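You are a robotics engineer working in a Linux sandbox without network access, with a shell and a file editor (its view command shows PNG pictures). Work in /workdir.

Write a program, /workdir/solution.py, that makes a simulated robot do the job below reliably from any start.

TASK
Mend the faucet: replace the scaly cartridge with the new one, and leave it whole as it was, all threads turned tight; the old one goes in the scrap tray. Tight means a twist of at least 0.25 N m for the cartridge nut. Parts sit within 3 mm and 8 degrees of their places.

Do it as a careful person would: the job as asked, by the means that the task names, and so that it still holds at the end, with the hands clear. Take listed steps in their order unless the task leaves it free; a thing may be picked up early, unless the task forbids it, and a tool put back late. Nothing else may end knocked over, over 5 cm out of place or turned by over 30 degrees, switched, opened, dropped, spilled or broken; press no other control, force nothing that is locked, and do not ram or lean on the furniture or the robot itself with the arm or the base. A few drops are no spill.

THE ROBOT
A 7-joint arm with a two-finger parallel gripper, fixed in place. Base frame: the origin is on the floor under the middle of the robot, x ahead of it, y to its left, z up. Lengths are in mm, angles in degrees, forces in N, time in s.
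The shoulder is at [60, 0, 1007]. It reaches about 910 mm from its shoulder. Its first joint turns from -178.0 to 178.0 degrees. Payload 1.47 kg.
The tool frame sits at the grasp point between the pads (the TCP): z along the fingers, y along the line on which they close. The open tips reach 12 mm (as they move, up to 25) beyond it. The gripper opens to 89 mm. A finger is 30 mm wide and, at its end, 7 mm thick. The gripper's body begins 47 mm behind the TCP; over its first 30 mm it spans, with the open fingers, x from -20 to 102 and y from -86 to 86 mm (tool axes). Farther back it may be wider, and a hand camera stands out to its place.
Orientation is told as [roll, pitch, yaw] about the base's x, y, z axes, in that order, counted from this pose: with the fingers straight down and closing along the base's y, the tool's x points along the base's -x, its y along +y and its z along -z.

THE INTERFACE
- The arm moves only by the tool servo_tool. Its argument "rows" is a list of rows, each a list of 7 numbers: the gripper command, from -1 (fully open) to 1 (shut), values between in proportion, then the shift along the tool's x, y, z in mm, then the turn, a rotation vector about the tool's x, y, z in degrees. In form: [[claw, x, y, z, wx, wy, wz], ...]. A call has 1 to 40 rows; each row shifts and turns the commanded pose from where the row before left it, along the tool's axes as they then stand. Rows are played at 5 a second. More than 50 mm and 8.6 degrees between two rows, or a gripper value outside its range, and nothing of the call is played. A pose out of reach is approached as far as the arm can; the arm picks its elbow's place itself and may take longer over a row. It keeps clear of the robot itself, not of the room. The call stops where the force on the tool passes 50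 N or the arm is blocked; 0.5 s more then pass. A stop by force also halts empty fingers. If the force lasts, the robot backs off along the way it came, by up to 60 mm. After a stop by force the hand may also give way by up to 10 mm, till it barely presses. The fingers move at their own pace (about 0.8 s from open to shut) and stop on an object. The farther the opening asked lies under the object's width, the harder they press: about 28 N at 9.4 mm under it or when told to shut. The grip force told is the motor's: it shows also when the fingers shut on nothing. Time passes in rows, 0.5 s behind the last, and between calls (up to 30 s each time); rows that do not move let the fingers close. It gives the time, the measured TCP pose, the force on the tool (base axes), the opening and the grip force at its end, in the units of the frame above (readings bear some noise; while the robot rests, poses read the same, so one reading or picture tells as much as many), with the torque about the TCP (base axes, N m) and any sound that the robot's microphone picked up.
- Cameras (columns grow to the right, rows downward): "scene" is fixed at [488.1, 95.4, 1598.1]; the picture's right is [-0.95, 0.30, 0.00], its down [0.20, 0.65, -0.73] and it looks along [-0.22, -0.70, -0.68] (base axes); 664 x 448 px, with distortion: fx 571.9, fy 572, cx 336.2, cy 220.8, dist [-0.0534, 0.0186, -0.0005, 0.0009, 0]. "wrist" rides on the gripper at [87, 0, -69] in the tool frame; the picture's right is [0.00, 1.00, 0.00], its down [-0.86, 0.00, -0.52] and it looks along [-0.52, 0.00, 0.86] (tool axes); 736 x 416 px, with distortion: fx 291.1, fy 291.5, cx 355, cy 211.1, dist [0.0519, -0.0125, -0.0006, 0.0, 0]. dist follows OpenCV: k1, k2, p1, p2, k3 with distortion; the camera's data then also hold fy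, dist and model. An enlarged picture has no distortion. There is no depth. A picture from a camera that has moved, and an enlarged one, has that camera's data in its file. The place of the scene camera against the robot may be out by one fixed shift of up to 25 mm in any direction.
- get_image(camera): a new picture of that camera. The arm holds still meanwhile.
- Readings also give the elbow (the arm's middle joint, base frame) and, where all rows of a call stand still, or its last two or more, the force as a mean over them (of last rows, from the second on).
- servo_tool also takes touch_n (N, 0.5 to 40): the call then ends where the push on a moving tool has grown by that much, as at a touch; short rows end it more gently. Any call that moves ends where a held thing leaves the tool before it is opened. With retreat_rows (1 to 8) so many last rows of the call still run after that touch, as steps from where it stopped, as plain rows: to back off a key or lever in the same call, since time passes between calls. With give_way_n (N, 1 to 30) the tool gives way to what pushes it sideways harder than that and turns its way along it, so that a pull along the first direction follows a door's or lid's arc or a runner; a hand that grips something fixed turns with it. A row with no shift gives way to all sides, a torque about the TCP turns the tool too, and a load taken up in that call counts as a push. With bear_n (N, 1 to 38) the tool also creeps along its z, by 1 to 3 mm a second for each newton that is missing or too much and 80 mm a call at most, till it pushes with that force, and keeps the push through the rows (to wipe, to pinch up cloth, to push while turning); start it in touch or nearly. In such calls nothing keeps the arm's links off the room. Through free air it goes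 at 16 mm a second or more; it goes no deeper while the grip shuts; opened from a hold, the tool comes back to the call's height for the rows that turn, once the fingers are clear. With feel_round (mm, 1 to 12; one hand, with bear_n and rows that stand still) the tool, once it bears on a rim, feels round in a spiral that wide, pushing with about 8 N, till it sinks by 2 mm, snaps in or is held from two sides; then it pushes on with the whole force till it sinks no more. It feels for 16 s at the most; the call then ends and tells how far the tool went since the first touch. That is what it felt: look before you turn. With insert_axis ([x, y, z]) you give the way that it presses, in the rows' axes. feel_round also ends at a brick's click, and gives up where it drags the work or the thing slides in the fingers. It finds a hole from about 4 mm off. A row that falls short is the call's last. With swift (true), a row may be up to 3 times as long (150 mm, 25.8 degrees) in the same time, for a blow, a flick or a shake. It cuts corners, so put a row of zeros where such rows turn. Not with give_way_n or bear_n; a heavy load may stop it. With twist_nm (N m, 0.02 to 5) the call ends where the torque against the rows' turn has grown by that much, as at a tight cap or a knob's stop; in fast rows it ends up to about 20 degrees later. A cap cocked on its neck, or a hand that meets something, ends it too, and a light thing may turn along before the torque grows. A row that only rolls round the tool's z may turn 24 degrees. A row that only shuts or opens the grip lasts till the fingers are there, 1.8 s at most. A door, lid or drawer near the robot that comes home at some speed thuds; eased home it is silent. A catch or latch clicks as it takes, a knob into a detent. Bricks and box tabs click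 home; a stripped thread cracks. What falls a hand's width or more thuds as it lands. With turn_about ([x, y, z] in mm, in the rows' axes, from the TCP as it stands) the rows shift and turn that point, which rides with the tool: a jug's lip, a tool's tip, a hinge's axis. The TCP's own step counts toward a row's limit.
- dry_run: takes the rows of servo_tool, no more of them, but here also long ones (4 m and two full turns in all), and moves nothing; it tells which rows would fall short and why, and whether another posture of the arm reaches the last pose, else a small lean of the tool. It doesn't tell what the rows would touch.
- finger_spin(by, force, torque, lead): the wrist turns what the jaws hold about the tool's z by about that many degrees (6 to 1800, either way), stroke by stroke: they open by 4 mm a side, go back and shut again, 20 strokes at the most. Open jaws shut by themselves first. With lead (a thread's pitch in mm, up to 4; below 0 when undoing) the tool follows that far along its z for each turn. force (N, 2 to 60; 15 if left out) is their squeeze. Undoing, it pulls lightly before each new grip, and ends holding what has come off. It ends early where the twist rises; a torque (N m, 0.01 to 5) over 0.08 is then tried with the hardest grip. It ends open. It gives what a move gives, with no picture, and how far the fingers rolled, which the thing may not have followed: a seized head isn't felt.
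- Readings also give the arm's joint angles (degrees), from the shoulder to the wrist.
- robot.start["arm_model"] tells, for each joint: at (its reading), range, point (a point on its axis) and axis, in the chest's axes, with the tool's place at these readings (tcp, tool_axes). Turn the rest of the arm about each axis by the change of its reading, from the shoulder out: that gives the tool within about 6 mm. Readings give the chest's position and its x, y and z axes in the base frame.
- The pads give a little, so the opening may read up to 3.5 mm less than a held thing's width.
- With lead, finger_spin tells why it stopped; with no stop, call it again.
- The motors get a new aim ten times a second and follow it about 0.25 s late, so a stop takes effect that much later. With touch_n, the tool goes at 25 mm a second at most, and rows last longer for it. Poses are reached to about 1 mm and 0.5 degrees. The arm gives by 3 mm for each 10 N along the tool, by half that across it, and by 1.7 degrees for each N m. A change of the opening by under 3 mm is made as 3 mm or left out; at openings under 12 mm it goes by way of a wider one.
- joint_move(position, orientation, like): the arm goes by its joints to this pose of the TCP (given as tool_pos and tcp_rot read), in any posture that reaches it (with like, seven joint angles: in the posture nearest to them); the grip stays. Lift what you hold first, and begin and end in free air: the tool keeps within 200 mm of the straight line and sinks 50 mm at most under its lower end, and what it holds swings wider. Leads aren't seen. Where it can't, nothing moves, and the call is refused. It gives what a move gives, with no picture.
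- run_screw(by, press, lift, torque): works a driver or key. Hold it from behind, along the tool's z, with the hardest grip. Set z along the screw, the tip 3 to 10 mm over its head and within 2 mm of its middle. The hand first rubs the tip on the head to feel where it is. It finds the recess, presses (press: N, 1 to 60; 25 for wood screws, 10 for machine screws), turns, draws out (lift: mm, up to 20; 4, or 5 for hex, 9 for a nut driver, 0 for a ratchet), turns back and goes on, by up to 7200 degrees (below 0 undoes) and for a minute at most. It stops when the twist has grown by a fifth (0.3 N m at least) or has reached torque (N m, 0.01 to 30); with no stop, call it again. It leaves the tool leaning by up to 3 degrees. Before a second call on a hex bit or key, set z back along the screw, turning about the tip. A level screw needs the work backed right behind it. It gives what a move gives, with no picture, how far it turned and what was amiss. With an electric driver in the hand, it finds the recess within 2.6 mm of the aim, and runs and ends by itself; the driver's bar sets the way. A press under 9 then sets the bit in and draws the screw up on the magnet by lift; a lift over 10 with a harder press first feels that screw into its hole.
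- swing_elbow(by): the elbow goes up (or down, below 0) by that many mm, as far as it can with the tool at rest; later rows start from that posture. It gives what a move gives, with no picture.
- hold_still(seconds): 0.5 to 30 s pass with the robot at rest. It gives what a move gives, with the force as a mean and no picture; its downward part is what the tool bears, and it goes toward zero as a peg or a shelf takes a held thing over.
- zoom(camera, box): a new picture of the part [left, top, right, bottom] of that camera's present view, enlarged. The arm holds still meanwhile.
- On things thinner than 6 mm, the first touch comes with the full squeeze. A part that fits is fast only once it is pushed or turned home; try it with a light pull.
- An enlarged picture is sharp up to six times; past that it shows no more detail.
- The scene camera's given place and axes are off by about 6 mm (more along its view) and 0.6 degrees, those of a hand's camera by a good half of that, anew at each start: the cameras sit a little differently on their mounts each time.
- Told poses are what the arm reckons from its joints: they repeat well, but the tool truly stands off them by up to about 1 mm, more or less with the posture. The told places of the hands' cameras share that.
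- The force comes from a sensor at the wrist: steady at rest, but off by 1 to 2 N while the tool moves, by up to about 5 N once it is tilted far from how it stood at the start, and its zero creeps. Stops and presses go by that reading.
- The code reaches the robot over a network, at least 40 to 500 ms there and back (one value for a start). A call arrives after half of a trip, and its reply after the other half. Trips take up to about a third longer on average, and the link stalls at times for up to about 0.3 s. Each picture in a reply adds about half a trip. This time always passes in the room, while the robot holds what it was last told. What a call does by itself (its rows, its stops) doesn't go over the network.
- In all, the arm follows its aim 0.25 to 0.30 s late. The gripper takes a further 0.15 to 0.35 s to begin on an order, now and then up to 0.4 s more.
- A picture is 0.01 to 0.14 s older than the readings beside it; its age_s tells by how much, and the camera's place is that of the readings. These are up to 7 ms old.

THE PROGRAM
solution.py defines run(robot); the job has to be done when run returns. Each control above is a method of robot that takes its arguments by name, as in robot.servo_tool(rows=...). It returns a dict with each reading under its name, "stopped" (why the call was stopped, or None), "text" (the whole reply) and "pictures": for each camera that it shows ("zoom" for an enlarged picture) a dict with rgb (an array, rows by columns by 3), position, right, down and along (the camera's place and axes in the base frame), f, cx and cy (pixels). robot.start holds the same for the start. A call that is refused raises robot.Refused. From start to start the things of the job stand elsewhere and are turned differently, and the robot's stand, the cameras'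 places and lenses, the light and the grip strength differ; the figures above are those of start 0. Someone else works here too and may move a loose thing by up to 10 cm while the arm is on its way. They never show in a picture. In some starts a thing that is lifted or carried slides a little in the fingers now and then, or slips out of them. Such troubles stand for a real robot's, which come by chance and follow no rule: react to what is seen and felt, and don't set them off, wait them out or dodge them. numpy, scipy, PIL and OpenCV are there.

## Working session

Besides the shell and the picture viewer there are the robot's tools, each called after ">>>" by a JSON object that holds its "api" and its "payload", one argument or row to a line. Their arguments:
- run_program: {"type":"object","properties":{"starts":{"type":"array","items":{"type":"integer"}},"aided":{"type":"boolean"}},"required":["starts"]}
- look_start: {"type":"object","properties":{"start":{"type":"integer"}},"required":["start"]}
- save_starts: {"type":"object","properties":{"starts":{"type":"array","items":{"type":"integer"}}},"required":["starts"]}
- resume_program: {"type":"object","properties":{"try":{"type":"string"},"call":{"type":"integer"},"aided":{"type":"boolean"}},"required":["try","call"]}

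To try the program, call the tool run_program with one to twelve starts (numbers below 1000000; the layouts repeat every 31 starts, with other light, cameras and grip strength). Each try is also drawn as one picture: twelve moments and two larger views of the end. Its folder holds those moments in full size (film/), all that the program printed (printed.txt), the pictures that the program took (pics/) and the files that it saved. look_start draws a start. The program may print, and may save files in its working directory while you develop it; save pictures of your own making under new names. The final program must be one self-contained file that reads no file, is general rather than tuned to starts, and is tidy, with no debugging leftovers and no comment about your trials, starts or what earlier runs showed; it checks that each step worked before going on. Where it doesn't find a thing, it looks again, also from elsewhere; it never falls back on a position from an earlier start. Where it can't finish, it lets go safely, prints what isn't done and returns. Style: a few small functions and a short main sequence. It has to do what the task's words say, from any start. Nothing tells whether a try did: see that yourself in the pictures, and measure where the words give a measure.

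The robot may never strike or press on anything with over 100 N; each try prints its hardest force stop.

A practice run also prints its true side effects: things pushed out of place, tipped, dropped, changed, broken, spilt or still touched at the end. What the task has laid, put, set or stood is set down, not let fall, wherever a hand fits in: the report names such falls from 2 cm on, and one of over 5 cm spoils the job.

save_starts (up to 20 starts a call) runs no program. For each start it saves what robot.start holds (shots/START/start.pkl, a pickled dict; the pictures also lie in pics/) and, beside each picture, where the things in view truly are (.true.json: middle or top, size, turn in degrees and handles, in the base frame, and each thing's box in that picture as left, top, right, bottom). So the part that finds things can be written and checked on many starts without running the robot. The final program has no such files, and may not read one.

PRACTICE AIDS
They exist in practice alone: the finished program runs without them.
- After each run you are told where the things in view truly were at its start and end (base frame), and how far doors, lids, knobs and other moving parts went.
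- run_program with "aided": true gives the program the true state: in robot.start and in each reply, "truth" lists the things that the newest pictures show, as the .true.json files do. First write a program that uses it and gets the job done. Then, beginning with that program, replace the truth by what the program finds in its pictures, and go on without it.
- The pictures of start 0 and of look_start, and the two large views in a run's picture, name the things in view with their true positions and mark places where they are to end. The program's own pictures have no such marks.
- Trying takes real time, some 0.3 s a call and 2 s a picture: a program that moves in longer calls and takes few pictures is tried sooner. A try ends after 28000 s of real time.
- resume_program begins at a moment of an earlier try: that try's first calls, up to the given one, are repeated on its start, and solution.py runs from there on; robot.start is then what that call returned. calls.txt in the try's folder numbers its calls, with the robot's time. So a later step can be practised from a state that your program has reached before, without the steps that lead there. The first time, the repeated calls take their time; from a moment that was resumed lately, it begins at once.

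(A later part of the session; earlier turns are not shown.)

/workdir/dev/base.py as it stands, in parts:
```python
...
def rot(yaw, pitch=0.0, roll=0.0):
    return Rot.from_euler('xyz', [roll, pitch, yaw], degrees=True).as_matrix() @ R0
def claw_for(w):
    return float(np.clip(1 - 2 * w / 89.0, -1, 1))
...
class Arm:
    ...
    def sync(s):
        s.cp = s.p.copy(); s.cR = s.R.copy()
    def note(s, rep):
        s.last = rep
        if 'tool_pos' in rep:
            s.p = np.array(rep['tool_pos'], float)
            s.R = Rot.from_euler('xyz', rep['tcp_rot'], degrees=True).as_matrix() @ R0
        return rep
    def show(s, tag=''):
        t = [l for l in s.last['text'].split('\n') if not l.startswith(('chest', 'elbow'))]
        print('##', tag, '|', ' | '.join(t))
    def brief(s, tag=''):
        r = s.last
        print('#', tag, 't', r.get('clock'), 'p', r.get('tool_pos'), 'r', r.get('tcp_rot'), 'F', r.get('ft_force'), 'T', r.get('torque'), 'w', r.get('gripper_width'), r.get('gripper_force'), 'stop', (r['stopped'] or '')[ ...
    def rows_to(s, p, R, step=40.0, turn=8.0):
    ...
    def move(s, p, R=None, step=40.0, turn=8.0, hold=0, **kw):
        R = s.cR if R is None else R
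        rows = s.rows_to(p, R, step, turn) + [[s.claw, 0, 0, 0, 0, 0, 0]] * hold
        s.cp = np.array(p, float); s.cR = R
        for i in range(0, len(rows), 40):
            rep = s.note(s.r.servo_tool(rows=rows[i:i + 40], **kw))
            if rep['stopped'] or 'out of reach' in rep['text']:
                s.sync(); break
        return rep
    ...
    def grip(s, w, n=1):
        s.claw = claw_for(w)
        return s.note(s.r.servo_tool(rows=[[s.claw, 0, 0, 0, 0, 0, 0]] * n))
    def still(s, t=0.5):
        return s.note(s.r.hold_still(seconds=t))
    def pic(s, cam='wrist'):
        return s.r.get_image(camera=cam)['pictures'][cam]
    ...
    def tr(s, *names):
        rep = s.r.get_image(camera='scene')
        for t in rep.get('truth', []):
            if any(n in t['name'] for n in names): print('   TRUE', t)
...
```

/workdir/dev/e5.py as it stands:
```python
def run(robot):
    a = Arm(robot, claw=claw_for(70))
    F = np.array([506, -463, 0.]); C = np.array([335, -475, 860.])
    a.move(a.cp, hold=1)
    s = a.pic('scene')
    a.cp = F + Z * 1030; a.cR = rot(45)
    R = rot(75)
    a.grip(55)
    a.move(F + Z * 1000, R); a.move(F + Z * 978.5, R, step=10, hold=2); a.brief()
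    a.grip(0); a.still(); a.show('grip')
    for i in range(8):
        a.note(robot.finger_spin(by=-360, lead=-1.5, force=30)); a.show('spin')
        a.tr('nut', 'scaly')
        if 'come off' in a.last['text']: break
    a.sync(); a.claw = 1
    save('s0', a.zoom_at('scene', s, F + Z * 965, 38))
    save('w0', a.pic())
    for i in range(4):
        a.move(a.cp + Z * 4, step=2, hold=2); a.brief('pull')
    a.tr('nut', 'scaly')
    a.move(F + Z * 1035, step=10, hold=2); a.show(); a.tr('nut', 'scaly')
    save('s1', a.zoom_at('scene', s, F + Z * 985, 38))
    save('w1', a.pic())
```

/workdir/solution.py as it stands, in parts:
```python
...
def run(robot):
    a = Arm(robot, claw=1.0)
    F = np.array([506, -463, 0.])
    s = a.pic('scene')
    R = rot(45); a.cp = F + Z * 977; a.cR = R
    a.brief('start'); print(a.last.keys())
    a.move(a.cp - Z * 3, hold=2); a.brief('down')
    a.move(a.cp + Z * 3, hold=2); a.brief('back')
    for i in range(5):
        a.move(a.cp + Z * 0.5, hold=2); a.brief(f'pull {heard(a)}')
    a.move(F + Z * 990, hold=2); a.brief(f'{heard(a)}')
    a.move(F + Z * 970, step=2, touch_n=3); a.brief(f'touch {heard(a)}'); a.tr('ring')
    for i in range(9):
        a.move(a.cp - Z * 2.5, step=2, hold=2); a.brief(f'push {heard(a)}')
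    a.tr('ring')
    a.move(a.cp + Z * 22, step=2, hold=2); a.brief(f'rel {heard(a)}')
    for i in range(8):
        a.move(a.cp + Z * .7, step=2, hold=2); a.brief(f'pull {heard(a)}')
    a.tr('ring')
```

```bash
cd /workdir; cat > dev/a1.py <<'E'
def heard(a):
    return [l for l in a.last['text'].split('\n') if 'heard' in l]
class Stop(Exception): pass
def T(a, name):
    for k in range(3):
        for t in a.last.get('truth', []):
            if t['name'] == name: return t
        a.note(a.r.get_image(camera=('wrist', 'scene', 'wrist')[k]))
    raise Stop('no truth ' + name)
def xy(t): return np.array([*t.get('centre', t.get('top'))[:2], 0.])
def go(a, p, yaw=None, name=None, **kw):
    yaw = a.yaw if yaw is None else yaw
    n = int(abs(yaw - a.yaw) // 120) + 1; p0 = a.cp.copy(); y0 = a.yaw
    for i in range(1, n + 1):
        t0 = a.last['clock']
        a.move(p0 + (p - p0) * i / n, rot(y0 + (yaw - y0) * i / n), **kw)
        if name:
            t = T(a, name); d = a.R.T @ (np.array(t['centre']) - a.p)
            print(f'   {name}: t {t0}-{a.last["clock"]} tcp {np.round(a.p)} inhand {np.round(d,1)} tilt {t["tilt"]} yaw {t["yaw"]} w {a.last["gripper_width"]} {heard(a)} {(a.last["stopped"] or "")[:70]}')
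            if a.last['gripper_width'] < 15 or abs(d[2]) > 70:
                a.show('LOST'); a.still(1); print(T(a, name)); raise Stop('lost ' + name)
        if 'out of reach' in a.last['text']: a.show('REACH')
        if a.last['stopped'] and 'touch_n' not in kw: a.show('STOPPED'); raise Stop('stopped')
    a.yaw = yaw
def take(a, name, z, yaw, w, off=0 * Z):
    a.grip(w)
    p = xy(T(a, name)) + off
    go(a, p + Z * a.cp[2], yaw)
    go(a, p + Z * (z + 70))
    q = xy(T(a, name)) + off
    if np.linalg.norm(p - q) > 3: print('MOVED (on approach)', name, p, q, T(a, name)); p = q; go(a, p + Z * (z + 70))
    go(a, p + Z * z, step=10, hold=1)
    q = xy(T(a, name)) + off
    if np.linalg.norm(p - q) > 3: print('MOVED (late)', name, p, q); go(a, p + Z * (z + 70)); return take(a, name, z, yaw, w, off)
    a.grip(0); a.brief('grip ' + name)
def put(a, name, p, z, yaw, w, hi=1030):
    go(a, a.cp * [1, 1, 0] + Z * hi, name=name, step=15)
    m = a.cp + (p + Z * hi - a.cp) * .6
    go(a, m, yaw, name=name, step=25)
    go(a, p + Z * 985, name=name, step=25)
    go(a, p + Z * (z + 15), name=name, step=25)
    go(a, p + Z * (z - 10), name=name, step=3, touch_n=3)
    a.grip(w); go(a, p + Z * 985); print('  put', T(a, name))
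def fit(a, name, F, z0, z1, yaw, hi=1035):
    go(a, a.cp * [1, 1, 0] + Z * 900, name=name, step=15)
    go(a, a.cp * [1, 1, 0] + Z * 985, name=name, step=25)
    go(a, a.cp + (F + Z * hi - a.cp) * [.4, .4, 1], name=name, step=25)
    go(a, F + Z * hi, yaw, name=name, step=25)
    go(a, F + Z * z0, name=name, step=5)
    go(a, F + Z * z1, name=name, step=3, touch_n=4)
def run(robot):
    try: job(robot)
    except Stop as e: print('STOP', e)
def job(robot):
    a = Arm(robot)
    F = xy(T(a, 'cover ring')); s0 = {n: xy(T(a, n)) for n in ('new cartridge', 'mixer scrap')}
    p = F * .75 + Z * 1100
    j1 = np.degrees(np.arctan2(p[1], p[0] - 60))
    a.note(robot.joint_move(position=list(p), orientation=[0, 0, 45], like=[j1, 10, 0, 90, 0, 80, 135 + j1])); a.sync(); a.yaw = 45; a.show('jm')
    a.note(robot.get_image(camera='wrist'))
    PH, PG, PN = F + U * 150 + V * 85, F + U * 225 + V * 85, F + U * 190 + V * 15
    a.grip(70); go(a, F + Z * 1035); go(a, F + Z * 994, step=10); a.grip(0); a.brief('handle')
    put(a, 'faucet handle', PH, 845, 135, 70)
    go(a, PH + Z * 1030); go(a, F + Z * 1030, 225); a.note(robot.get_image(camera='wrist'))
    go(a, F + Z * 977.5, step=10); a.grip(0)
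    put(a, 'cover ring', PG, 845, 225, 70)
    go(a, PH + Z * 1030); go(a, F + Z * 1030, 195); a.grip(55); a.note(robot.get_image(camera='wrist'))
    go(a, F + Z * 978.5, step=10); a.grip(0)
    for i in range(3):
        a.note(robot.finger_spin(by=-1500, lead=-1.5, force=30)); a.show('spin')
        if 'come off' in a.last['text']: break
    a.sync(); a.claw = 1; a.yaw = (a.last['tcp_rot'][2] - (a.last['joint angles'][0] + a.last['joint angles'][2] + 180 - a.last['joint angles'][6]) + 180) % 360 - 180 + (a.last['joint angles'][0] + a.last['joint angles'][2] + 180 - a.last['joint angles'][6])
    put(a, 'cartridge nut', PN, 856, 225, 55)
    go(a, PH + Z * 1030); go(a, F + Z * 1030, 135); a.grip(42); a.note(robot.get_image(camera='wrist'))
    go(a, F + Z * 979, step=10); a.grip(0)
    Tr = xy(T(a, 'mixer scrap')); print('tray moved', Tr - s0['mixer scrap'])
    put(a, 'scaly cartridge', Tr, 893, 45, 50, 1035); print('tray moved', xy(T(a, 'mixer scrap')) - s0['mixer scrap'])
    C = xy(T(a, 'new cartridge')); print('cart moved', C - s0['new cartridge'])
    go(a, a.cp + (C - a.cp) * [.5, .5, 0]); go(a, a.cp * [1, 1, 0] + Z * 1030)
    d = F - C; yc = np.degrees(np.arctan2(d[1], d[0])) % 360
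    take(a, 'new cartridge', 889, yc if yc > 20 else yc + 360 if yc < -10 else 20, 50)
    fit(a, 'new cartridge', F, 1025, 970, 135)
    a.grip(45); go(a, F + Z * 1030); go(a, PH + Z * 1030); go(a, PH + Z * 985, 225); a.note(robot.get_image(camera='wrist'))
    yn = 225 + (T(a, 'cartridge nut')['yaw'] + 90 - 225 + 30) % 60 - 30
    take(a, 'cartridge nut', 857, yn, 55)
    fit(a, 'cartridge nut', F, 1008, 975, 195)
    for i in range(3):
        a.note(robot.finger_spin(by=1500, lead=1.5, force=30, torque=0.35)); a.show('spin')
        if 'stopped' in a.last['text']: break
    a.sync(); a.claw = claw_for(54); a.yaw = (a.last['tcp_rot'][2] - (a.last['joint angles'][0] + a.last['joint angles'][2] + 180 - a.last['joint angles'][6]) + 180) % 360 - 180 + (a.last['joint angles'][0] + a.last['joint angles'][2] + 180 - a.last['joint angles'][6])
    go(a, F + Z * 1030); go(a, PH + Z * 1030, 225); go(a, PH + Z * 985); a.note(robot.get_image(camera='wrist'))
    take(a, 'cover ring', 845, 225, 70)
    fit(a, 'cover ring', F, 1000, 970, 225, 1025)
    a.grip(70); go(a, F + Z * 1005); a.grip(30)
    go(a, F + Z * 980, step=3, touch_n=3); a.brief('on ring')
    for i in range(10):
        a.move(a.cp - Z * 2.5, hold=2); a.brief(f'push {heard(a)}')
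        if heard(a): break
    go(a, F + Z * 1030); print(T(a, 'cover ring'))
    go(a, PH + Z * 1030, 135); a.note(robot.get_image(camera='wrist'))
    h = T(a, 'faucet handle'); yh = (h['yaw'] + 180) % 360
    take(a, 'faucet handle', 845, yh, 70, -32.5 * np.array([np.cos(np.radians(yh)), np.sin(np.radians(yh)), 0]))
    fit(a, 'faucet handle', F, 1022, 985, 45, 1030)
    a.grip(70); go(a, F + Z * 1040); print(T(a, 'faucet handle'))
    a.grip(15); go(a, F + Z * 1015, step=3, touch_n=3); a.brief('on handle')
    for i in range(4):
        a.move(a.cp - Z * 5, hold=2); a.brief(f'push {heard(a)}')
    go(a, F + Z * 1040); print(T(a, 'faucet handle'))
    print('DONE')
E
cat dev/base.py dev/a1.py > solution.py
```

```text
(no output)
```

>>> {"api": "run_program", "payload": {
  "starts": [0],
  "aided": true
}}

```text
start 0: the program crashed; ended at 26 s after 16 calls; force stops 0; side effects: none; picture: runs/014_start0/film.png
truly, at the start (base frame, mm): new cartridge middle [335.0, -475.0, 860.0], turned -81.0 degrees; faucet handle middle [529.0, -440.0, 983.0], turned -135.0 degrees; cover ring middle [506.0, -463.0, 960.0], turned -135.0 degrees; mixer scrap top [344.0, -638.0, 824.0], turned -106.0 degrees
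truly, at the end (base frame, mm): new cartridge middle [335.0, -475.0, 860.0], turned -81.0 degrees; faucet handle middle [531.0, -276.0, 834.0], turned -46.0 degrees; cartridge nut middle [506.0, -463.0, 953.0], turned -135.0 degrees; cover ring middle [506.0, -463.0, 960.0], turned -135.0 degrees; scaly cartridge middle [506.0, -463.0, 950.0], turned -135.0 degrees; mixer scrap top [344.0, -638.0, 824.0], turned -106.0 degrees; spare faucet body middle [526.0, -443.0, 886.0], turned -135.0 degrees; lipstick cap middle [686.0, -502.0, 871.0], turned -135.0 degrees; towel tongs middle [542.0, -620.0, 828.0], turned -135.0 degrees; lipstick middle [686.0, -502.0, 853.0], turned -135.0 degrees; sprung arm of the tongs middle [551.0, -649.0, 828.0], turned to 12.0 degrees (shut 0.0, open 12.0); makeup sponge middle [746.0, -463.0, 834.0]; scrap tray middle [344.0, -638.0, 831.0], turned -106.0 degrees; hair dryer middle [621.0, -791.0, 853.0], turned -135.0 degrees; face cream lid middle [820.0, -566.0, 866.0], turned -135.0 degrees; right bench drawer middle [539.0, -536.0, 669.0], slid to 0.0 (shut 0.0, open 400.0)
truly, parts that move: sprung arm of the tongs turns from 0 (shut) to 12 (open) degrees: 12 at the start, 12 to 12 on the way, 12 at the end; straightener arm turns from -9 (shut) to 0 (open) degrees: -9 at the start, -9 to -9 on the way, -9 at the end; right bench drawer slides from 0 (shut) to 400 (open) mm: 0 at the start, 0 to 0 on the way, 0 at the end
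## jm | clock: 1.4 | tool_pos: [380.3, -346.9, 1100.9] | tcp_rot: [0.0, 0.1, 45.2] | ft_force: [0.4, -0.1, 0.2] | torque: [0.03, 0.05, 0.0] | gripper_width: 88.9 | gripper_force: 0.0 | joint angles: [-59.4, -0.9, 12.0, 96.0, 0.1, 84.9, 87.4]
# handle t 9.6 p [505.3, -463.6, 993.2] r [-0.1, -0.1, 45.0] F [0.0, -0.3, -0.1] T [0.07, 0.02, 0.0] w 43.6 27.6 stop 
   faucet handle: t 9.6-10.9 tcp [ 505. -464. 1029.] inhand [-33.   -0.8   9.2] tilt 1 yaw -135.0 w 43.6 [] 
   faucet handle: t 10.9-13.9 tcp [ 533. -364. 1029.] inhand [-33.   -0.1  10.1] tilt 1 yaw -46.0 w 43.6 [] 
   faucet handle: t 13.9-15.3 tcp [ 552. -298.  984.] inhand [-33.   -0.5  10.5] tilt 4 yaw -46.0 w 43.6 [] 
   faucet handle: t 15.3-17.1 tcp [ 552. -297.  859.] inhand [-32.1  -0.4  12.1] tilt 7 yaw -46.0 w 43.6 [] 
   faucet handle: t 17.1-19.2 tcp [ 552. -298.  846.] inhand [-31.9  -0.6  12.8] tilt 7 yaw -46.0 w 43.6 [] stopped in row 7: the force on the tool changed by as much as was aske
  put {'name': 'faucet handle', 'centre': [531.0, -276.0, 834.0], 'size': [109.0, 44.0, 29.0], 'yaw': -46.0, 'tilt': 0, 'foot_top_z': [820.0, 849.0]}
Traceback (most recent call last):
  File "solution.py", line 129, in run
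    try: job(robot)
         ~~~^^^^^^^
  File "solution.py", line 142, in job
    go(a, F + Z * 977.5, step=10); a.grip(0)
    ~~^^^^^^^^^^^^^^^^^^^^^^^^^^^
  File "solution.py", line 92, in go
    t0 = a.last['clock']
         ~~~~~~^^^^^^^^^
KeyError: 'clock'
```

```bash
cd /workdir/runs/014_start0; sed 's/| joint angles[^|]*|//; s/joints allow[^|]*|//' printed.txt | cut -c1-190 | head -70
```

```text
## jm | clock: 1.4 | tool_pos: [380.3, -346.9, 1100.9] | tcp_rot: [0.0, 0.1, 45.2] | ft_force: [0.4, -0.1, 0.2] | torque: [0.03, 0.05, 0.0] | gripper_width: 88.9 | gripper_force: 0.0 | joint
# handle t 9.6 p [505.3, -463.6, 993.2] r [-0.1, -0.1, 45.0] F [0.0, -0.3, -0.1] T [0.07, 0.02, 0.0] w 43.6 27.6 stop 
   faucet handle: t 9.6-10.9 tcp [ 505. -464. 1029.] inhand [-33.   -0.8   9.2] tilt 1 yaw -135.0 w 43.6 [] 
   faucet handle: t 10.9-13.9 tcp [ 533. -364. 1029.] inhand [-33.   -0.1  10.1] tilt 1 yaw -46.0 w 43.6 [] 
   faucet handle: t 13.9-15.3 tcp [ 552. -298.  984.] inhand [-33.   -0.5  10.5] tilt 4 yaw -46.0 w 43.6 [] 
   faucet handle: t 15.3-17.1 tcp [ 552. -297.  859.] inhand [-32.1  -0.4  12.1] tilt 7 yaw -46.0 w 43.6 [] 
   faucet handle: t 17.1-19.2 tcp [ 552. -298.  846.] inhand [-31.9  -0.6  12.8] tilt 7 yaw -46.0 w 43.6 [] stopped in row 7: the force on the tool changed by as much as was aske
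  put {'name': 'faucet handle', 'centre': [531.0, -276.0, 834.0], 'size': [109.0, 44.0, 29.0], 'yaw': -46.0, 'tilt': 0, 'foot_top_z': [820.0, 849.0]}
Traceback (most recent call last):
  File "solution.py", line 129, in run
    try: job(robot)
         ~~~^^^^^^^
  File "solution.py", line 142, in job
    go(a, F + Z * 977.5, step=10); a.grip(0)
    ~~^^^^^^^^^^^^^^^^^^^^^^^^^^^
  File "solution.py", line 92, in go
    t0 = a.last['clock']
         ~~~~~~^^^^^^^^^
KeyError: 'clock'
```

```bash
cd /workdir; python3 - <<'E'
s=open('dev/base.py').read()
s=s.replace("        s.last = rep\n","        s.last = {**getattr(s, 'last', {}), **rep}\n")
open('dev/base.py','w').write(s)
E
cat dev/base.py dev/a1.py > solution.py
```

```text
(no output)
```

>>> {"api": "run_program", "payload": {
  "starts": [0],
  "aided": true
}}

```text
start 0: the program ran to its end; ended at 200 s after 63 calls; force stops 0; side effects: mixer new on the floor; picture: runs/015_start0/film.png
truly, at the start (base frame, mm): new cartridge middle [335.0, -475.0, 860.0], turned -81.0 degrees; faucet handle middle [529.0, -440.0, 983.0], turned -135.0 degrees; cover ring middle [506.0, -463.0, 960.0], turned -135.0 degrees; mixer scrap top [344.0, -638.0, 824.0], turned -106.0 degrees
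truly, at the end (base frame, mm): new cartridge middle [173.0, -289.0, 18.0], turned 92.0 degrees; faucet handle middle [529.0, -274.0, 834.0], turned -45.0 degrees; cartridge nut middle [629.0, -318.0, 830.0], turned -105.0 degrees; cover ring middle [605.0, -244.0, 828.0], turned -135.0 degrees; scaly cartridge middle [344.0, -637.0, 864.0], turned 135.0 degrees; mixer scrap top [344.0, -638.0, 824.0], turned -106.0 degrees; scrap tray middle [344.0, -638.0, 831.0], turned -106.0 degrees; spare faucet body middle [526.0, -443.0, 886.0], turned -135.0 degrees; towel tongs middle [542.0, -620.0, 828.0], turned -135.0 degrees; sprung arm of the tongs middle [551.0, -649.0, 828.0], turned to 12.0 degrees (shut 0.0, open 12.0); lipstick cap middle [686.0, -502.0, 871.0], turned -135.0 degrees; lipstick middle [686.0, -502.0, 853.0], turned -135.0 degrees; right bench drawer middle [539.0, -536.0, 669.0], slid to 0.0 (shut 0.0, open 400.0); hair dryer middle [621.0, -791.0, 853.0], turned -135.0 degrees; makeup sponge middle [746.0, -463.0, 834.0]
truly, parts that move: sprung arm of the tongs turns from 0 (shut) to 12 (open) degrees: 12 at the start, 12 to 12 on the way, 12 at the end; straightener arm turns from -9 (shut) to 0 (open) degrees: -9 at the start, -9 to -9 on the way, -9 at the end; right bench drawer slides from 0 (shut) to 400 (open) mm: 0 at the start, 0 to 0 on the way, 0 at the end; hair dryer switch slides from 0 (shut) to 18 (open) mm: 0 at the start, 0 to 0 on the way, 0 at the end
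and [-0.7 -0.  28.6] tilt 0 yaw 135.0 w 24.9 [] 
   scaly cartridge: t 177.8-179.4 tcp [ 375. -601. 1009.] inhand [ 0.  -0.2 29.3] tilt 1 yaw 135.0 w 24.9 [] 
## REACH | clock: 179.4 | tool_pos: [374.7, -600.6, 1009.3] | tcp_rot: [-0.6, 0.1, 44.8] | ft_force: [-0.4, -0.1, -0.9] | torque: [0.01, -0.05, 0.0] | gripper_width: 24.9 | gripper_force: 27.9 | joint angles: [-59.1, 57.7, -15.6, 22.8, 13.4, 99.6, 70.1] | out of reach, approached as far as the arm can: row 3 (row 3: the arm is stretched; short by 11.0 mm and 0.0 degrees) | joints allow a turn about the tool's z of: [100.0, -250.0]
   scaly cartridge: t 179.4-181.2 tcp [ 343. -637.  908.] inhand [-0.  -0.8 28.8] tilt 0 yaw 135.0 w 24.9 [] 
   scaly cartridge: t 181.2-183.5 tcp [ 344. -637.  893.] inhand [-0.2  0.1 29. ] tilt 0 yaw 135.0 w 24.9 [] stopped in row 8: the force on the tool changed by as much as was aske
## REACH | clock: 186.2 | tool_pos: [341.9, -636.6, 954.3] | tcp_rot: [-0.4, 0.1, 44.9] | ft_force: [-0.3, -0.3, -0.7] | torque: [0.04, -0.05, 0.0] | gripper_width: 49.5 | gripper_force: 0.0 | joint angles: [-63.4, 65.6, -17.8, 17.8, 16.3, 97.0, 66.3] | out of reach, approached as far as the arm can: row 3 (row 3: the arm is stretched; short by 31.0 mm and 0.0 degrees) | joints allow a turn about the tool's z of: [110.0, -250.0]
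  put {'name': 'scaly cartridge', 'centre': [344.0, -637.0, 864.0], 'size': [35.0, 35.0, 80.0], 'yaw': 135.0, 'tilt': 0, 'foot_top_z': [824.0, 904.0]}
tray moved [0. 0. 0.]
cart moved [0. 0. 0.]
# grip new cartridge t 195.8 p [334.5, -474.6, 888.6] r [0.2, 0.0, 20.1] F [-0.3, -0.3, 0.2] T [0.05, -0.03, 0.0] w 24.4 28.2 stop 
   new cartridge: t 195.8-196.7 tcp [ 335. -475.  899.] inhand [ 0.1 -0.5 28.4] tilt 0 yaw -81.0 w 24.4 [] 
   new cartridge: t 196.7-198.3 tcp [ 335. -474.  985.] inhand [ -0.6  90.5 219. ] tilt 105 yaw 173.0 w 0.0 [] stopped in row 4: the held thing left the tool; the commanded pose is 
## LOST | clock: 198.3 | tool_pos: [334.7, -474.5, 984.8] | tcp_rot: [0.1, 0.0, 20.1] | ft_force: [-0.3, 0.0, -0.3] | torque: [-0.02, -0.04, 0.0] | gripper_width: 0.0 | gripper_force: 21.6 | joint angles: [-36.3, 16.2, -27.2, 95.5, 7.7, 70.3, 94.7] | joints allow a turn about the tool's z of: [80.0, -270.0] | stopped in row 4: the held thing left the tool; the commanded pose is now the measured one
{'name': 'new cartridge', 'centre': [173.0, -289.0, 18.0], 'size': [35.0, 35.0, 80.0], 'yaw': 92.0, 'tilt': 90, 'foot_top_z': [-5.0, 40.0]}
STOP lost new cartridge
```

```bash
cd /workdir/runs/015_start0; sed 's/| joint angles[^|]*|//; s/joints allow[^|]*|//' printed.txt | cut -c1-150 | head -75
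```

```text
## jm | clock: 1.4 | tool_pos: [380.3, -346.9, 1100.9] | tcp_rot: [0.0, 0.1, 45.2] | ft_force: [0.4, -0.1, 0.2] | torque: [0.03, 0.05, 0.0] | gripper_
# handle t 8.2 p [504.9, -463.2, 993.4] r [-0.2, -0.1, 45.0] F [0.4, -0.6, 0.1] T [0.07, 0.06, 0.0] w 43.6 27.7 stop 
   faucet handle: t 8.2-9.6 tcp [ 505. -463. 1028.] inhand [-32.9   0.1  10.5] tilt 2 yaw -135.0 w 43.6 [] 
   faucet handle: t 9.6-12.6 tcp [ 533. -364. 1029.] inhand [-32.4   0.5   9.9] tilt 2 yaw -45.0 w 43.6 [] 
   faucet handle: t 12.6-14.1 tcp [ 551. -298.  985.] inhand [-33.3   0.    9.7] tilt 2 yaw -45.0 w 43.6 [] 
   faucet handle: t 14.1-15.7 tcp [ 552. -297.  860.] inhand [-32.5   0.1  10.7] tilt 2 yaw -45.0 w 43.6 [] 
   faucet handle: t 15.7-17.9 tcp [ 552. -298.  844.] inhand [-32.7  -0.6  10. ] tilt 2 yaw -45.0 w 43.6 [] stopped in row 8: the force on the tool ch
  put {'name': 'faucet handle', 'centre': [529.0, -274.0, 834.0], 'size': [109.0, 44.0, 29.0], 'yaw': -45.0, 'tilt': 0, 'foot_top_z': [820.0, 849.0]}
   cover ring: t 28.7-30.3 tcp [ 506. -462. 1029.] inhand [-0.7  0.1 17.4] tilt 0 yaw -135.0 w 48.8 ['heard: pop'] 
   cover ring: t 30.3-32.1 tcp [ 565. -332. 1030.] inhand [-0.  -0.2 17.6] tilt 0 yaw -135.0 w 48.8 [] 
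   cover ring: t 32.1-33.8 tcp [ 605. -244.  984.] inhand [-0.5  0.7 18.2] tilt 0 yaw -135.0 w 48.8 [] 
   cover ring: t 33.8-35.4 tcp [ 605. -243.  860.] inhand [-1.   0.4 17.9] tilt 0 yaw -135.0 w 48.8 [] 
   cover ring: t 35.4-37.5 tcp [ 605. -244.  846.] inhand [-0.4  0.2 17.5] tilt 0 yaw -135.0 w 48.8 [] stopped in row 7: the force on the tool changed
  put {'name': 'cover ring', 'centre': [605.0, -244.0, 828.0], 'size': [49.0, 49.0, 16.0], 'yaw': -135.0, 'tilt': 0, 'foot_top_z': [820.0, 836.0]}
## spin | clock: 118.4 | tool_pos: [505.5, -463.5, 983.5] | tcp_rot: [0.9, -0.1, -54.7] | ft_force: [-0.4, 0.3, -0.4] | mean force: [-0.48, 0.23, -0.3
## spin | clock: 151.1 | tool_pos: [505.4, -463.4, 989.7] | tcp_rot: [0.6, 0.4, -64.6] | ft_force: [-0.1, -0.3, -0.6] | torque: [0.04, -0.02, 0.0] | g
   cartridge nut: t 151.1-152.3 tcp [ 505. -464. 1029.] inhand [-0.5  0.3 27.4] tilt 1 yaw -35.0 w 35.6 [] 
   cartridge nut: t 152.3-154.8 tcp [ 579. -376. 1031.] inhand [-0.5  0.4 27.7] tilt 1 yaw -105.0 w 35.6 [] 
   cartridge nut: t 154.8-156.3 tcp [ 629. -317.  986.] inhand [ 0.   0.2 27.8] tilt 1 yaw -105.0 w 35.6 [] 
   cartridge nut: t 156.3-158.1 tcp [ 628. -318.  872.] inhand [-0.4  0.  28.3] tilt 1 yaw -105.0 w 35.6 [] 
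   cartridge nut: t 158.1-160.2 tcp [ 629. -318.  858.] inhand [-0.2  0.2 27.3] tilt 1 yaw -105.0 w 35.6 [] stopped in row 7: the force on the tool ch
  put {'name': 'cartridge nut', 'centre': [629.0, -318.0, 830.0], 'size': [38.0, 41.0, 20.0], 'yaw': -105.0, 'tilt': 0, 'foot_top_z': [820.0, 840.0]}
tray moved [0. 0. 0.]
   scaly cartridge: t 173.1-174.5 tcp [ 505. -462. 1035.] inhand [ 0.5 -0.5 29.6] tilt 0 yaw -135.0 w 24.9 [] 
   scaly cartridge: t 174.5-177.8 tcp [ 406. -566. 1035.] inhand [-0.7 -0.  28.6] tilt 0 yaw 135.0 w 24.9 [] 
   scaly cartridge: t 177.8-179.4 tcp [ 375. -601. 1009.] inhand [ 0.  -0.2 29.3] tilt 1 yaw 135.0 w 24.9 [] 
## REACH | clock: 179.4 | tool_pos: [374.7, -600.6, 1009.3] | tcp_rot: [-0.6, 0.1, 44.8] | ft_force: [-0.4, -0.1, -0.9] | torque: [0.01, -0.05, 0.0] |
   scaly cartridge: t 179.4-181.2 tcp [ 343. -637.  908.] inhand [-0.  -0.8 28.8] tilt 0 yaw 135.0 w 24.9 [] 
   scaly cartridge: t 181.2-183.5 tcp [ 344. -637.  893.] inhand [-0.2  0.1 29. ] tilt 0 yaw 135.0 w 24.9 [] stopped in row 8: the force on the tool c
## REACH | clock: 186.2 | tool_pos: [341.9, -636.6, 954.3] | tcp_rot: [-0.4, 0.1, 44.9] | ft_force: [-0.3, -0.3, -0.7] | torque: [0.04, -0.05, 0.0] | 
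  put {'name': 'scaly cartridge', 'centre': [344.0, -637.0, 864.0], 'size': [35.0, 35.0, 80.0], 'yaw': 135.0, 'tilt': 0, 'foot_top_z': [824.0, 904.0]}
tray moved [0. 0. 0.]
cart moved [0. 0. 0.]
# grip new cartridge t 195.8 p [334.5, -474.6, 888.6] r [0.2, 0.0, 20.1] F [-0.3, -0.3, 0.2] T [0.05, -0.03, 0.0] w 24.4 28.2 stop 
   new cartridge: t 195.8-196.7 tcp [ 335. -475.  899.] inhand [ 0.1 -0.5 28.4] tilt 0 yaw -81.0 w 24.4 [] 
   new cartridge: t 196.7-198.3 tcp [ 335. -474.  985.] inhand [ -0.6  90.5 219. ] tilt 105 yaw 173.0 w 0.0 [] stopped in row 4: the held thing left t
## LOST | clock: 198.3 | tool_pos: [334.7, -474.5, 984.8] | tcp_rot: [0.1, 0.0, 20.1] | ft_force: [-0.3, 0.0, -0.3] | torque: [-0.02, -0.04, 0.0] | gr
{'name': 'new cartridge', 'centre': [173.0, -289.0, 18.0], 'size': [35.0, 35.0, 80.0], 'yaw': 92.0, 'tilt': 90, 'foot_top_z': [-5.0, 40.0]}
STOP lost new cartridge
```

```bash
cd /workdir; tail -9 runs/015_start0/calls.txt; cat > dev/e10.py <<'E'
def run(robot):
    a = Arm(robot, claw=1.0)
    s = a.pic('scene')
    for i in range(22):
        a.move(a.cp + Z * 6)
        t = [t for t in a.last['truth'] if t['name'] == 'new cartridge']
        if t: t = t[0]; print(a.last['clock'], np.round(a.p), np.round(a.R.T @ (np.array(t['centre']) - a.p), 1), t['tilt'], t['yaw'], a.last['gripper_width'], a.last['ft_force'], a.last['stopped'], a.last.get('heard'))
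        if a.last['gripper_width'] < 15: break
    a.still(); print(a.last['text']); a.tr('new')
E
cat dev/base.py dev/e10.py > solution.py
```

```text
55 188.8 s servo_tool
56 189.7 s servo_tool
57 191.1 s servo_tool
58 192.1 s servo_tool
59 194.4 s servo_tool
60 195.8 s servo_tool
61 196.7 s servo_tool
62 198.3 s servo_tool
63 200.0 s hold_still
```

>>> {"api": "resume_program", "payload": {
  "try": "runs/015_start0",
  "call": 60,
  "aided": true
}}

```text
start 0: the program ran to its end; ended at 207 s after 15 calls; force stops 0; side effects: mixer new on the floor; picture: runs/016_start0/film.png
truly, at the start (base frame, mm): new cartridge middle [335.0, -475.0, 860.0], turned -81.0 degrees; faucet handle middle [529.0, -440.0, 983.0], turned -135.0 degrees; cover ring middle [506.0, -463.0, 960.0], turned -135.0 degrees; mixer scrap top [344.0, -638.0, 824.0], turned -106.0 degrees
truly, at the end (base frame, mm): new cartridge middle [201.0, -504.0, 18.0], turned 40.0 degrees; faucet handle middle [529.0, -274.0, 834.0], turned -45.0 degrees; cartridge nut middle [629.0, -318.0, 830.0], turned -105.0 degrees; cover ring middle [605.0, -244.0, 828.0], turned -135.0 degrees; scaly cartridge middle [344.0, -637.0, 864.0], turned 135.0 degrees; mixer scrap top [344.0, -638.0, 824.0], turned -106.0 degrees; scrap tray middle [344.0, -638.0, 831.0], turned -106.0 degrees; spare faucet body middle [526.0, -443.0, 886.0], turned -135.0 degrees; towel tongs middle [542.0, -620.0, 828.0], turned -135.0 degrees; sprung arm of the tongs middle [551.0, -649.0, 828.0], turned to 12.0 degrees (shut 0.0, open 12.0); right bench drawer middle [539.0, -536.0, 669.0], slid to 0.0 (shut 0.0, open 400.0); lipstick cap middle [686.0, -502.0, 871.0], turned -135.0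 degrees; lipstick middle [686.0, -502.0, 853.0], turned -135.0 degrees; hair dryer middle [621.0, -791.0, 853.0], turned -135.0 degrees; makeup sponge middle [746.0, -463.0, 834.0]; hair dryer switch middle [588.0, -832.0, 872.0], slid to 0.0 (shut 0.0, open 18.0)
truly, parts that move: sprung arm of the tongs turns from 0 (shut) to 12 (open) degrees: 12 at the start, 12 to 12 on the way, 12 at the end; straightener arm turns from -9 (shut) to 0 (open) degrees: -9 at the start, -9 to -9 on the way, -9 at the end; right bench drawer slides from 0 (shut) to 400 (open) mm: 0 at the start, 0 to 0 on the way, 0 at the end; middle bench drawer slides from 0 (shut) to 400 (open) mm: 0 at the start, 0 to 0 on the way, 0 at the end; wax warmer dial turns from 0 (shut) to 180 (open) degrees: 0 at the start, 0 to 0 on the way, 0 at the end; hair dryer switch slides from 0 (shut) to 18 (open) mm: 0 at the start, 0 to 0 on the way, 0 at the end
196.9 [ 335. -474.  894.] [-0.1 -0.8 28.5] 0 -81.0 24.4 [0.0, -0.2, -0.8] None None
197.7 [ 334. -474.  901.] [-0.7 -0.2 28.9] 0 -81.0 24.4 [-0.2, -0.3, -0.6] None None
198.6 [ 335. -475.  907.] [ 0.3 -0.3 28.2] 0 -81.0 24.4 [-0.1, 0.1, -0.8] None None
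199.4 [ 334. -474.  913.] [-0.4 -0.8 29.2] 0 -81.0 24.4 [-0.3, 0.0, -0.8] None None
200.2 [ 335. -475.  918.] [-0.2 -0.4 28.5] 0 -81.0 24.4 [-0.3, -0.3, -0.8] None None
201.1 [ 335. -475.  925.] [-0.4 -0.3 28.7] 0 -81.0 24.4 [-0.2, -0.2, -0.6] None None
201.9 [ 334. -475.  931.] [-0.4 -0.5 28.1] 0 -81.0 24.4 [-0.3, -0.3, -0.6] None None
202.8 [ 334. -475.  937.] [-0.5 -0.5 28.9] 0 -81.0 24.4 [0.0, 0.0, -1.0] None None
203.6 [ 334. -475.  943.] [-0.4 -0.5 28.8] 0 -81.0 24.4 [-0.3, -0.1, -0.9] None None
204.4 [ 335. -474.  949.] [-0.2 -0.8 28.8] 0 -81.0 24.4 [-0.2, -0.4, -1.0] None None
205.3 [ 335. -475.  955.] [ 0.  -0.4 46.9] 1 -82.0 24.9 [-0.1, 0.0, -0.3] None None
205.8 [ 335. -475.  956.] [ -9.5  68.5 122.9] 118 118.0 0.0 [-0.3, 0.0, -0.2] stopped in row 1: the held thing left the tool; the commanded pose is now the measured one None
clock: 206.9
tool_pos: [334.7, -474.8, 955.8]
tcp_rot: [0.1, 0.0, 20.1]
ft_force: [-0.3, -0.1, -0.3]
mean force: [-0.33, -0.07, -0.32]
torque: [0.01, -0.05, 0.01]
gripper_width: 0.0
gripper_force: 21.1
joint angles: [-36.5, 17.3, -26.8, 98.8, 8.4, 66.0, 94.2]
elbow: [152.1, -97.0, 1272.9]
chest position: [0.1, -0.0, 1007.1]
chest axes: [[1.0, 0.0, 0.0], [0.0, 1.0, 0.0], [0.0, 0.0, 1.0]]
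heard: thud
   TRUE {'name': 'new cartridge', 'centre': [213.0, -494.0, 18.0], 'size': [35.0, 35.0, 80.0], 'yaw': 40.0, 'tilt': 90, 'foot_top_z': [-6.0, 41.0]}
```

```bash
cd /workdir; python3 - <<'E'
s=open('dev/a1.py').read()
s=s.replace("""    m = a.cp + (p + Z * hi - a.cp) * .6
    go(a, m, yaw, name=name, step=25)
    go(a, p + Z * 985, name=name, step=25)
""","""    d = (p - a.cp) * [1, 1, 0]; m = a.cp + d / np.linalg.norm(d) * 70
    go(a, m, yaw, name=name, step=25)
    go(a, p + Z * min(985, top(p)), name=name, step=25)
""").replace("a.grip(w); go(a, p + Z * 985)","a.grip(w); go(a, p + Z * min(985, top(p)))")
s=s.replace("def take(","def top(p): return 760 + np.sqrt(640 ** 2 - (np.hypot(p[0] - 60, p[1]) - 76) ** 2)\ndef take(")
s=s.replace("""            if a.last['gripper_width'] < 15 or abs(d[2]) > 70:
                a.show('LOST'); a.still(1); print(T(a, name)); raise Stop('lost ' + name)""","""            if a.last['gripper_width'] < 15 or abs(d[2]) > 70:
                a.show('LOST'); a.still(2); a.note(a.r.get_image(camera='wrist')); print(T(a, name)); raise Stop('lost ' + name)""")
s=s.replace("PH, PG, PN = F + U * 150 + V * 85, F + U * 225 + V * 85, F + U * 190 + V * 15","PH, PG, PN = F + U * 165 + V * 75, F + U * 240 + V * 90, F + U * 190 + V * 5")
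s=s.replace("    except Stop as e: print('STOP', e)","    except Stop as e: print('STOP', e)\n    print(' ' * 1900)")
open('dev/a1.py','w').write(s)
E
cat dev/base.py dev/a1.py > solution.py
```

```text
(no output)
```

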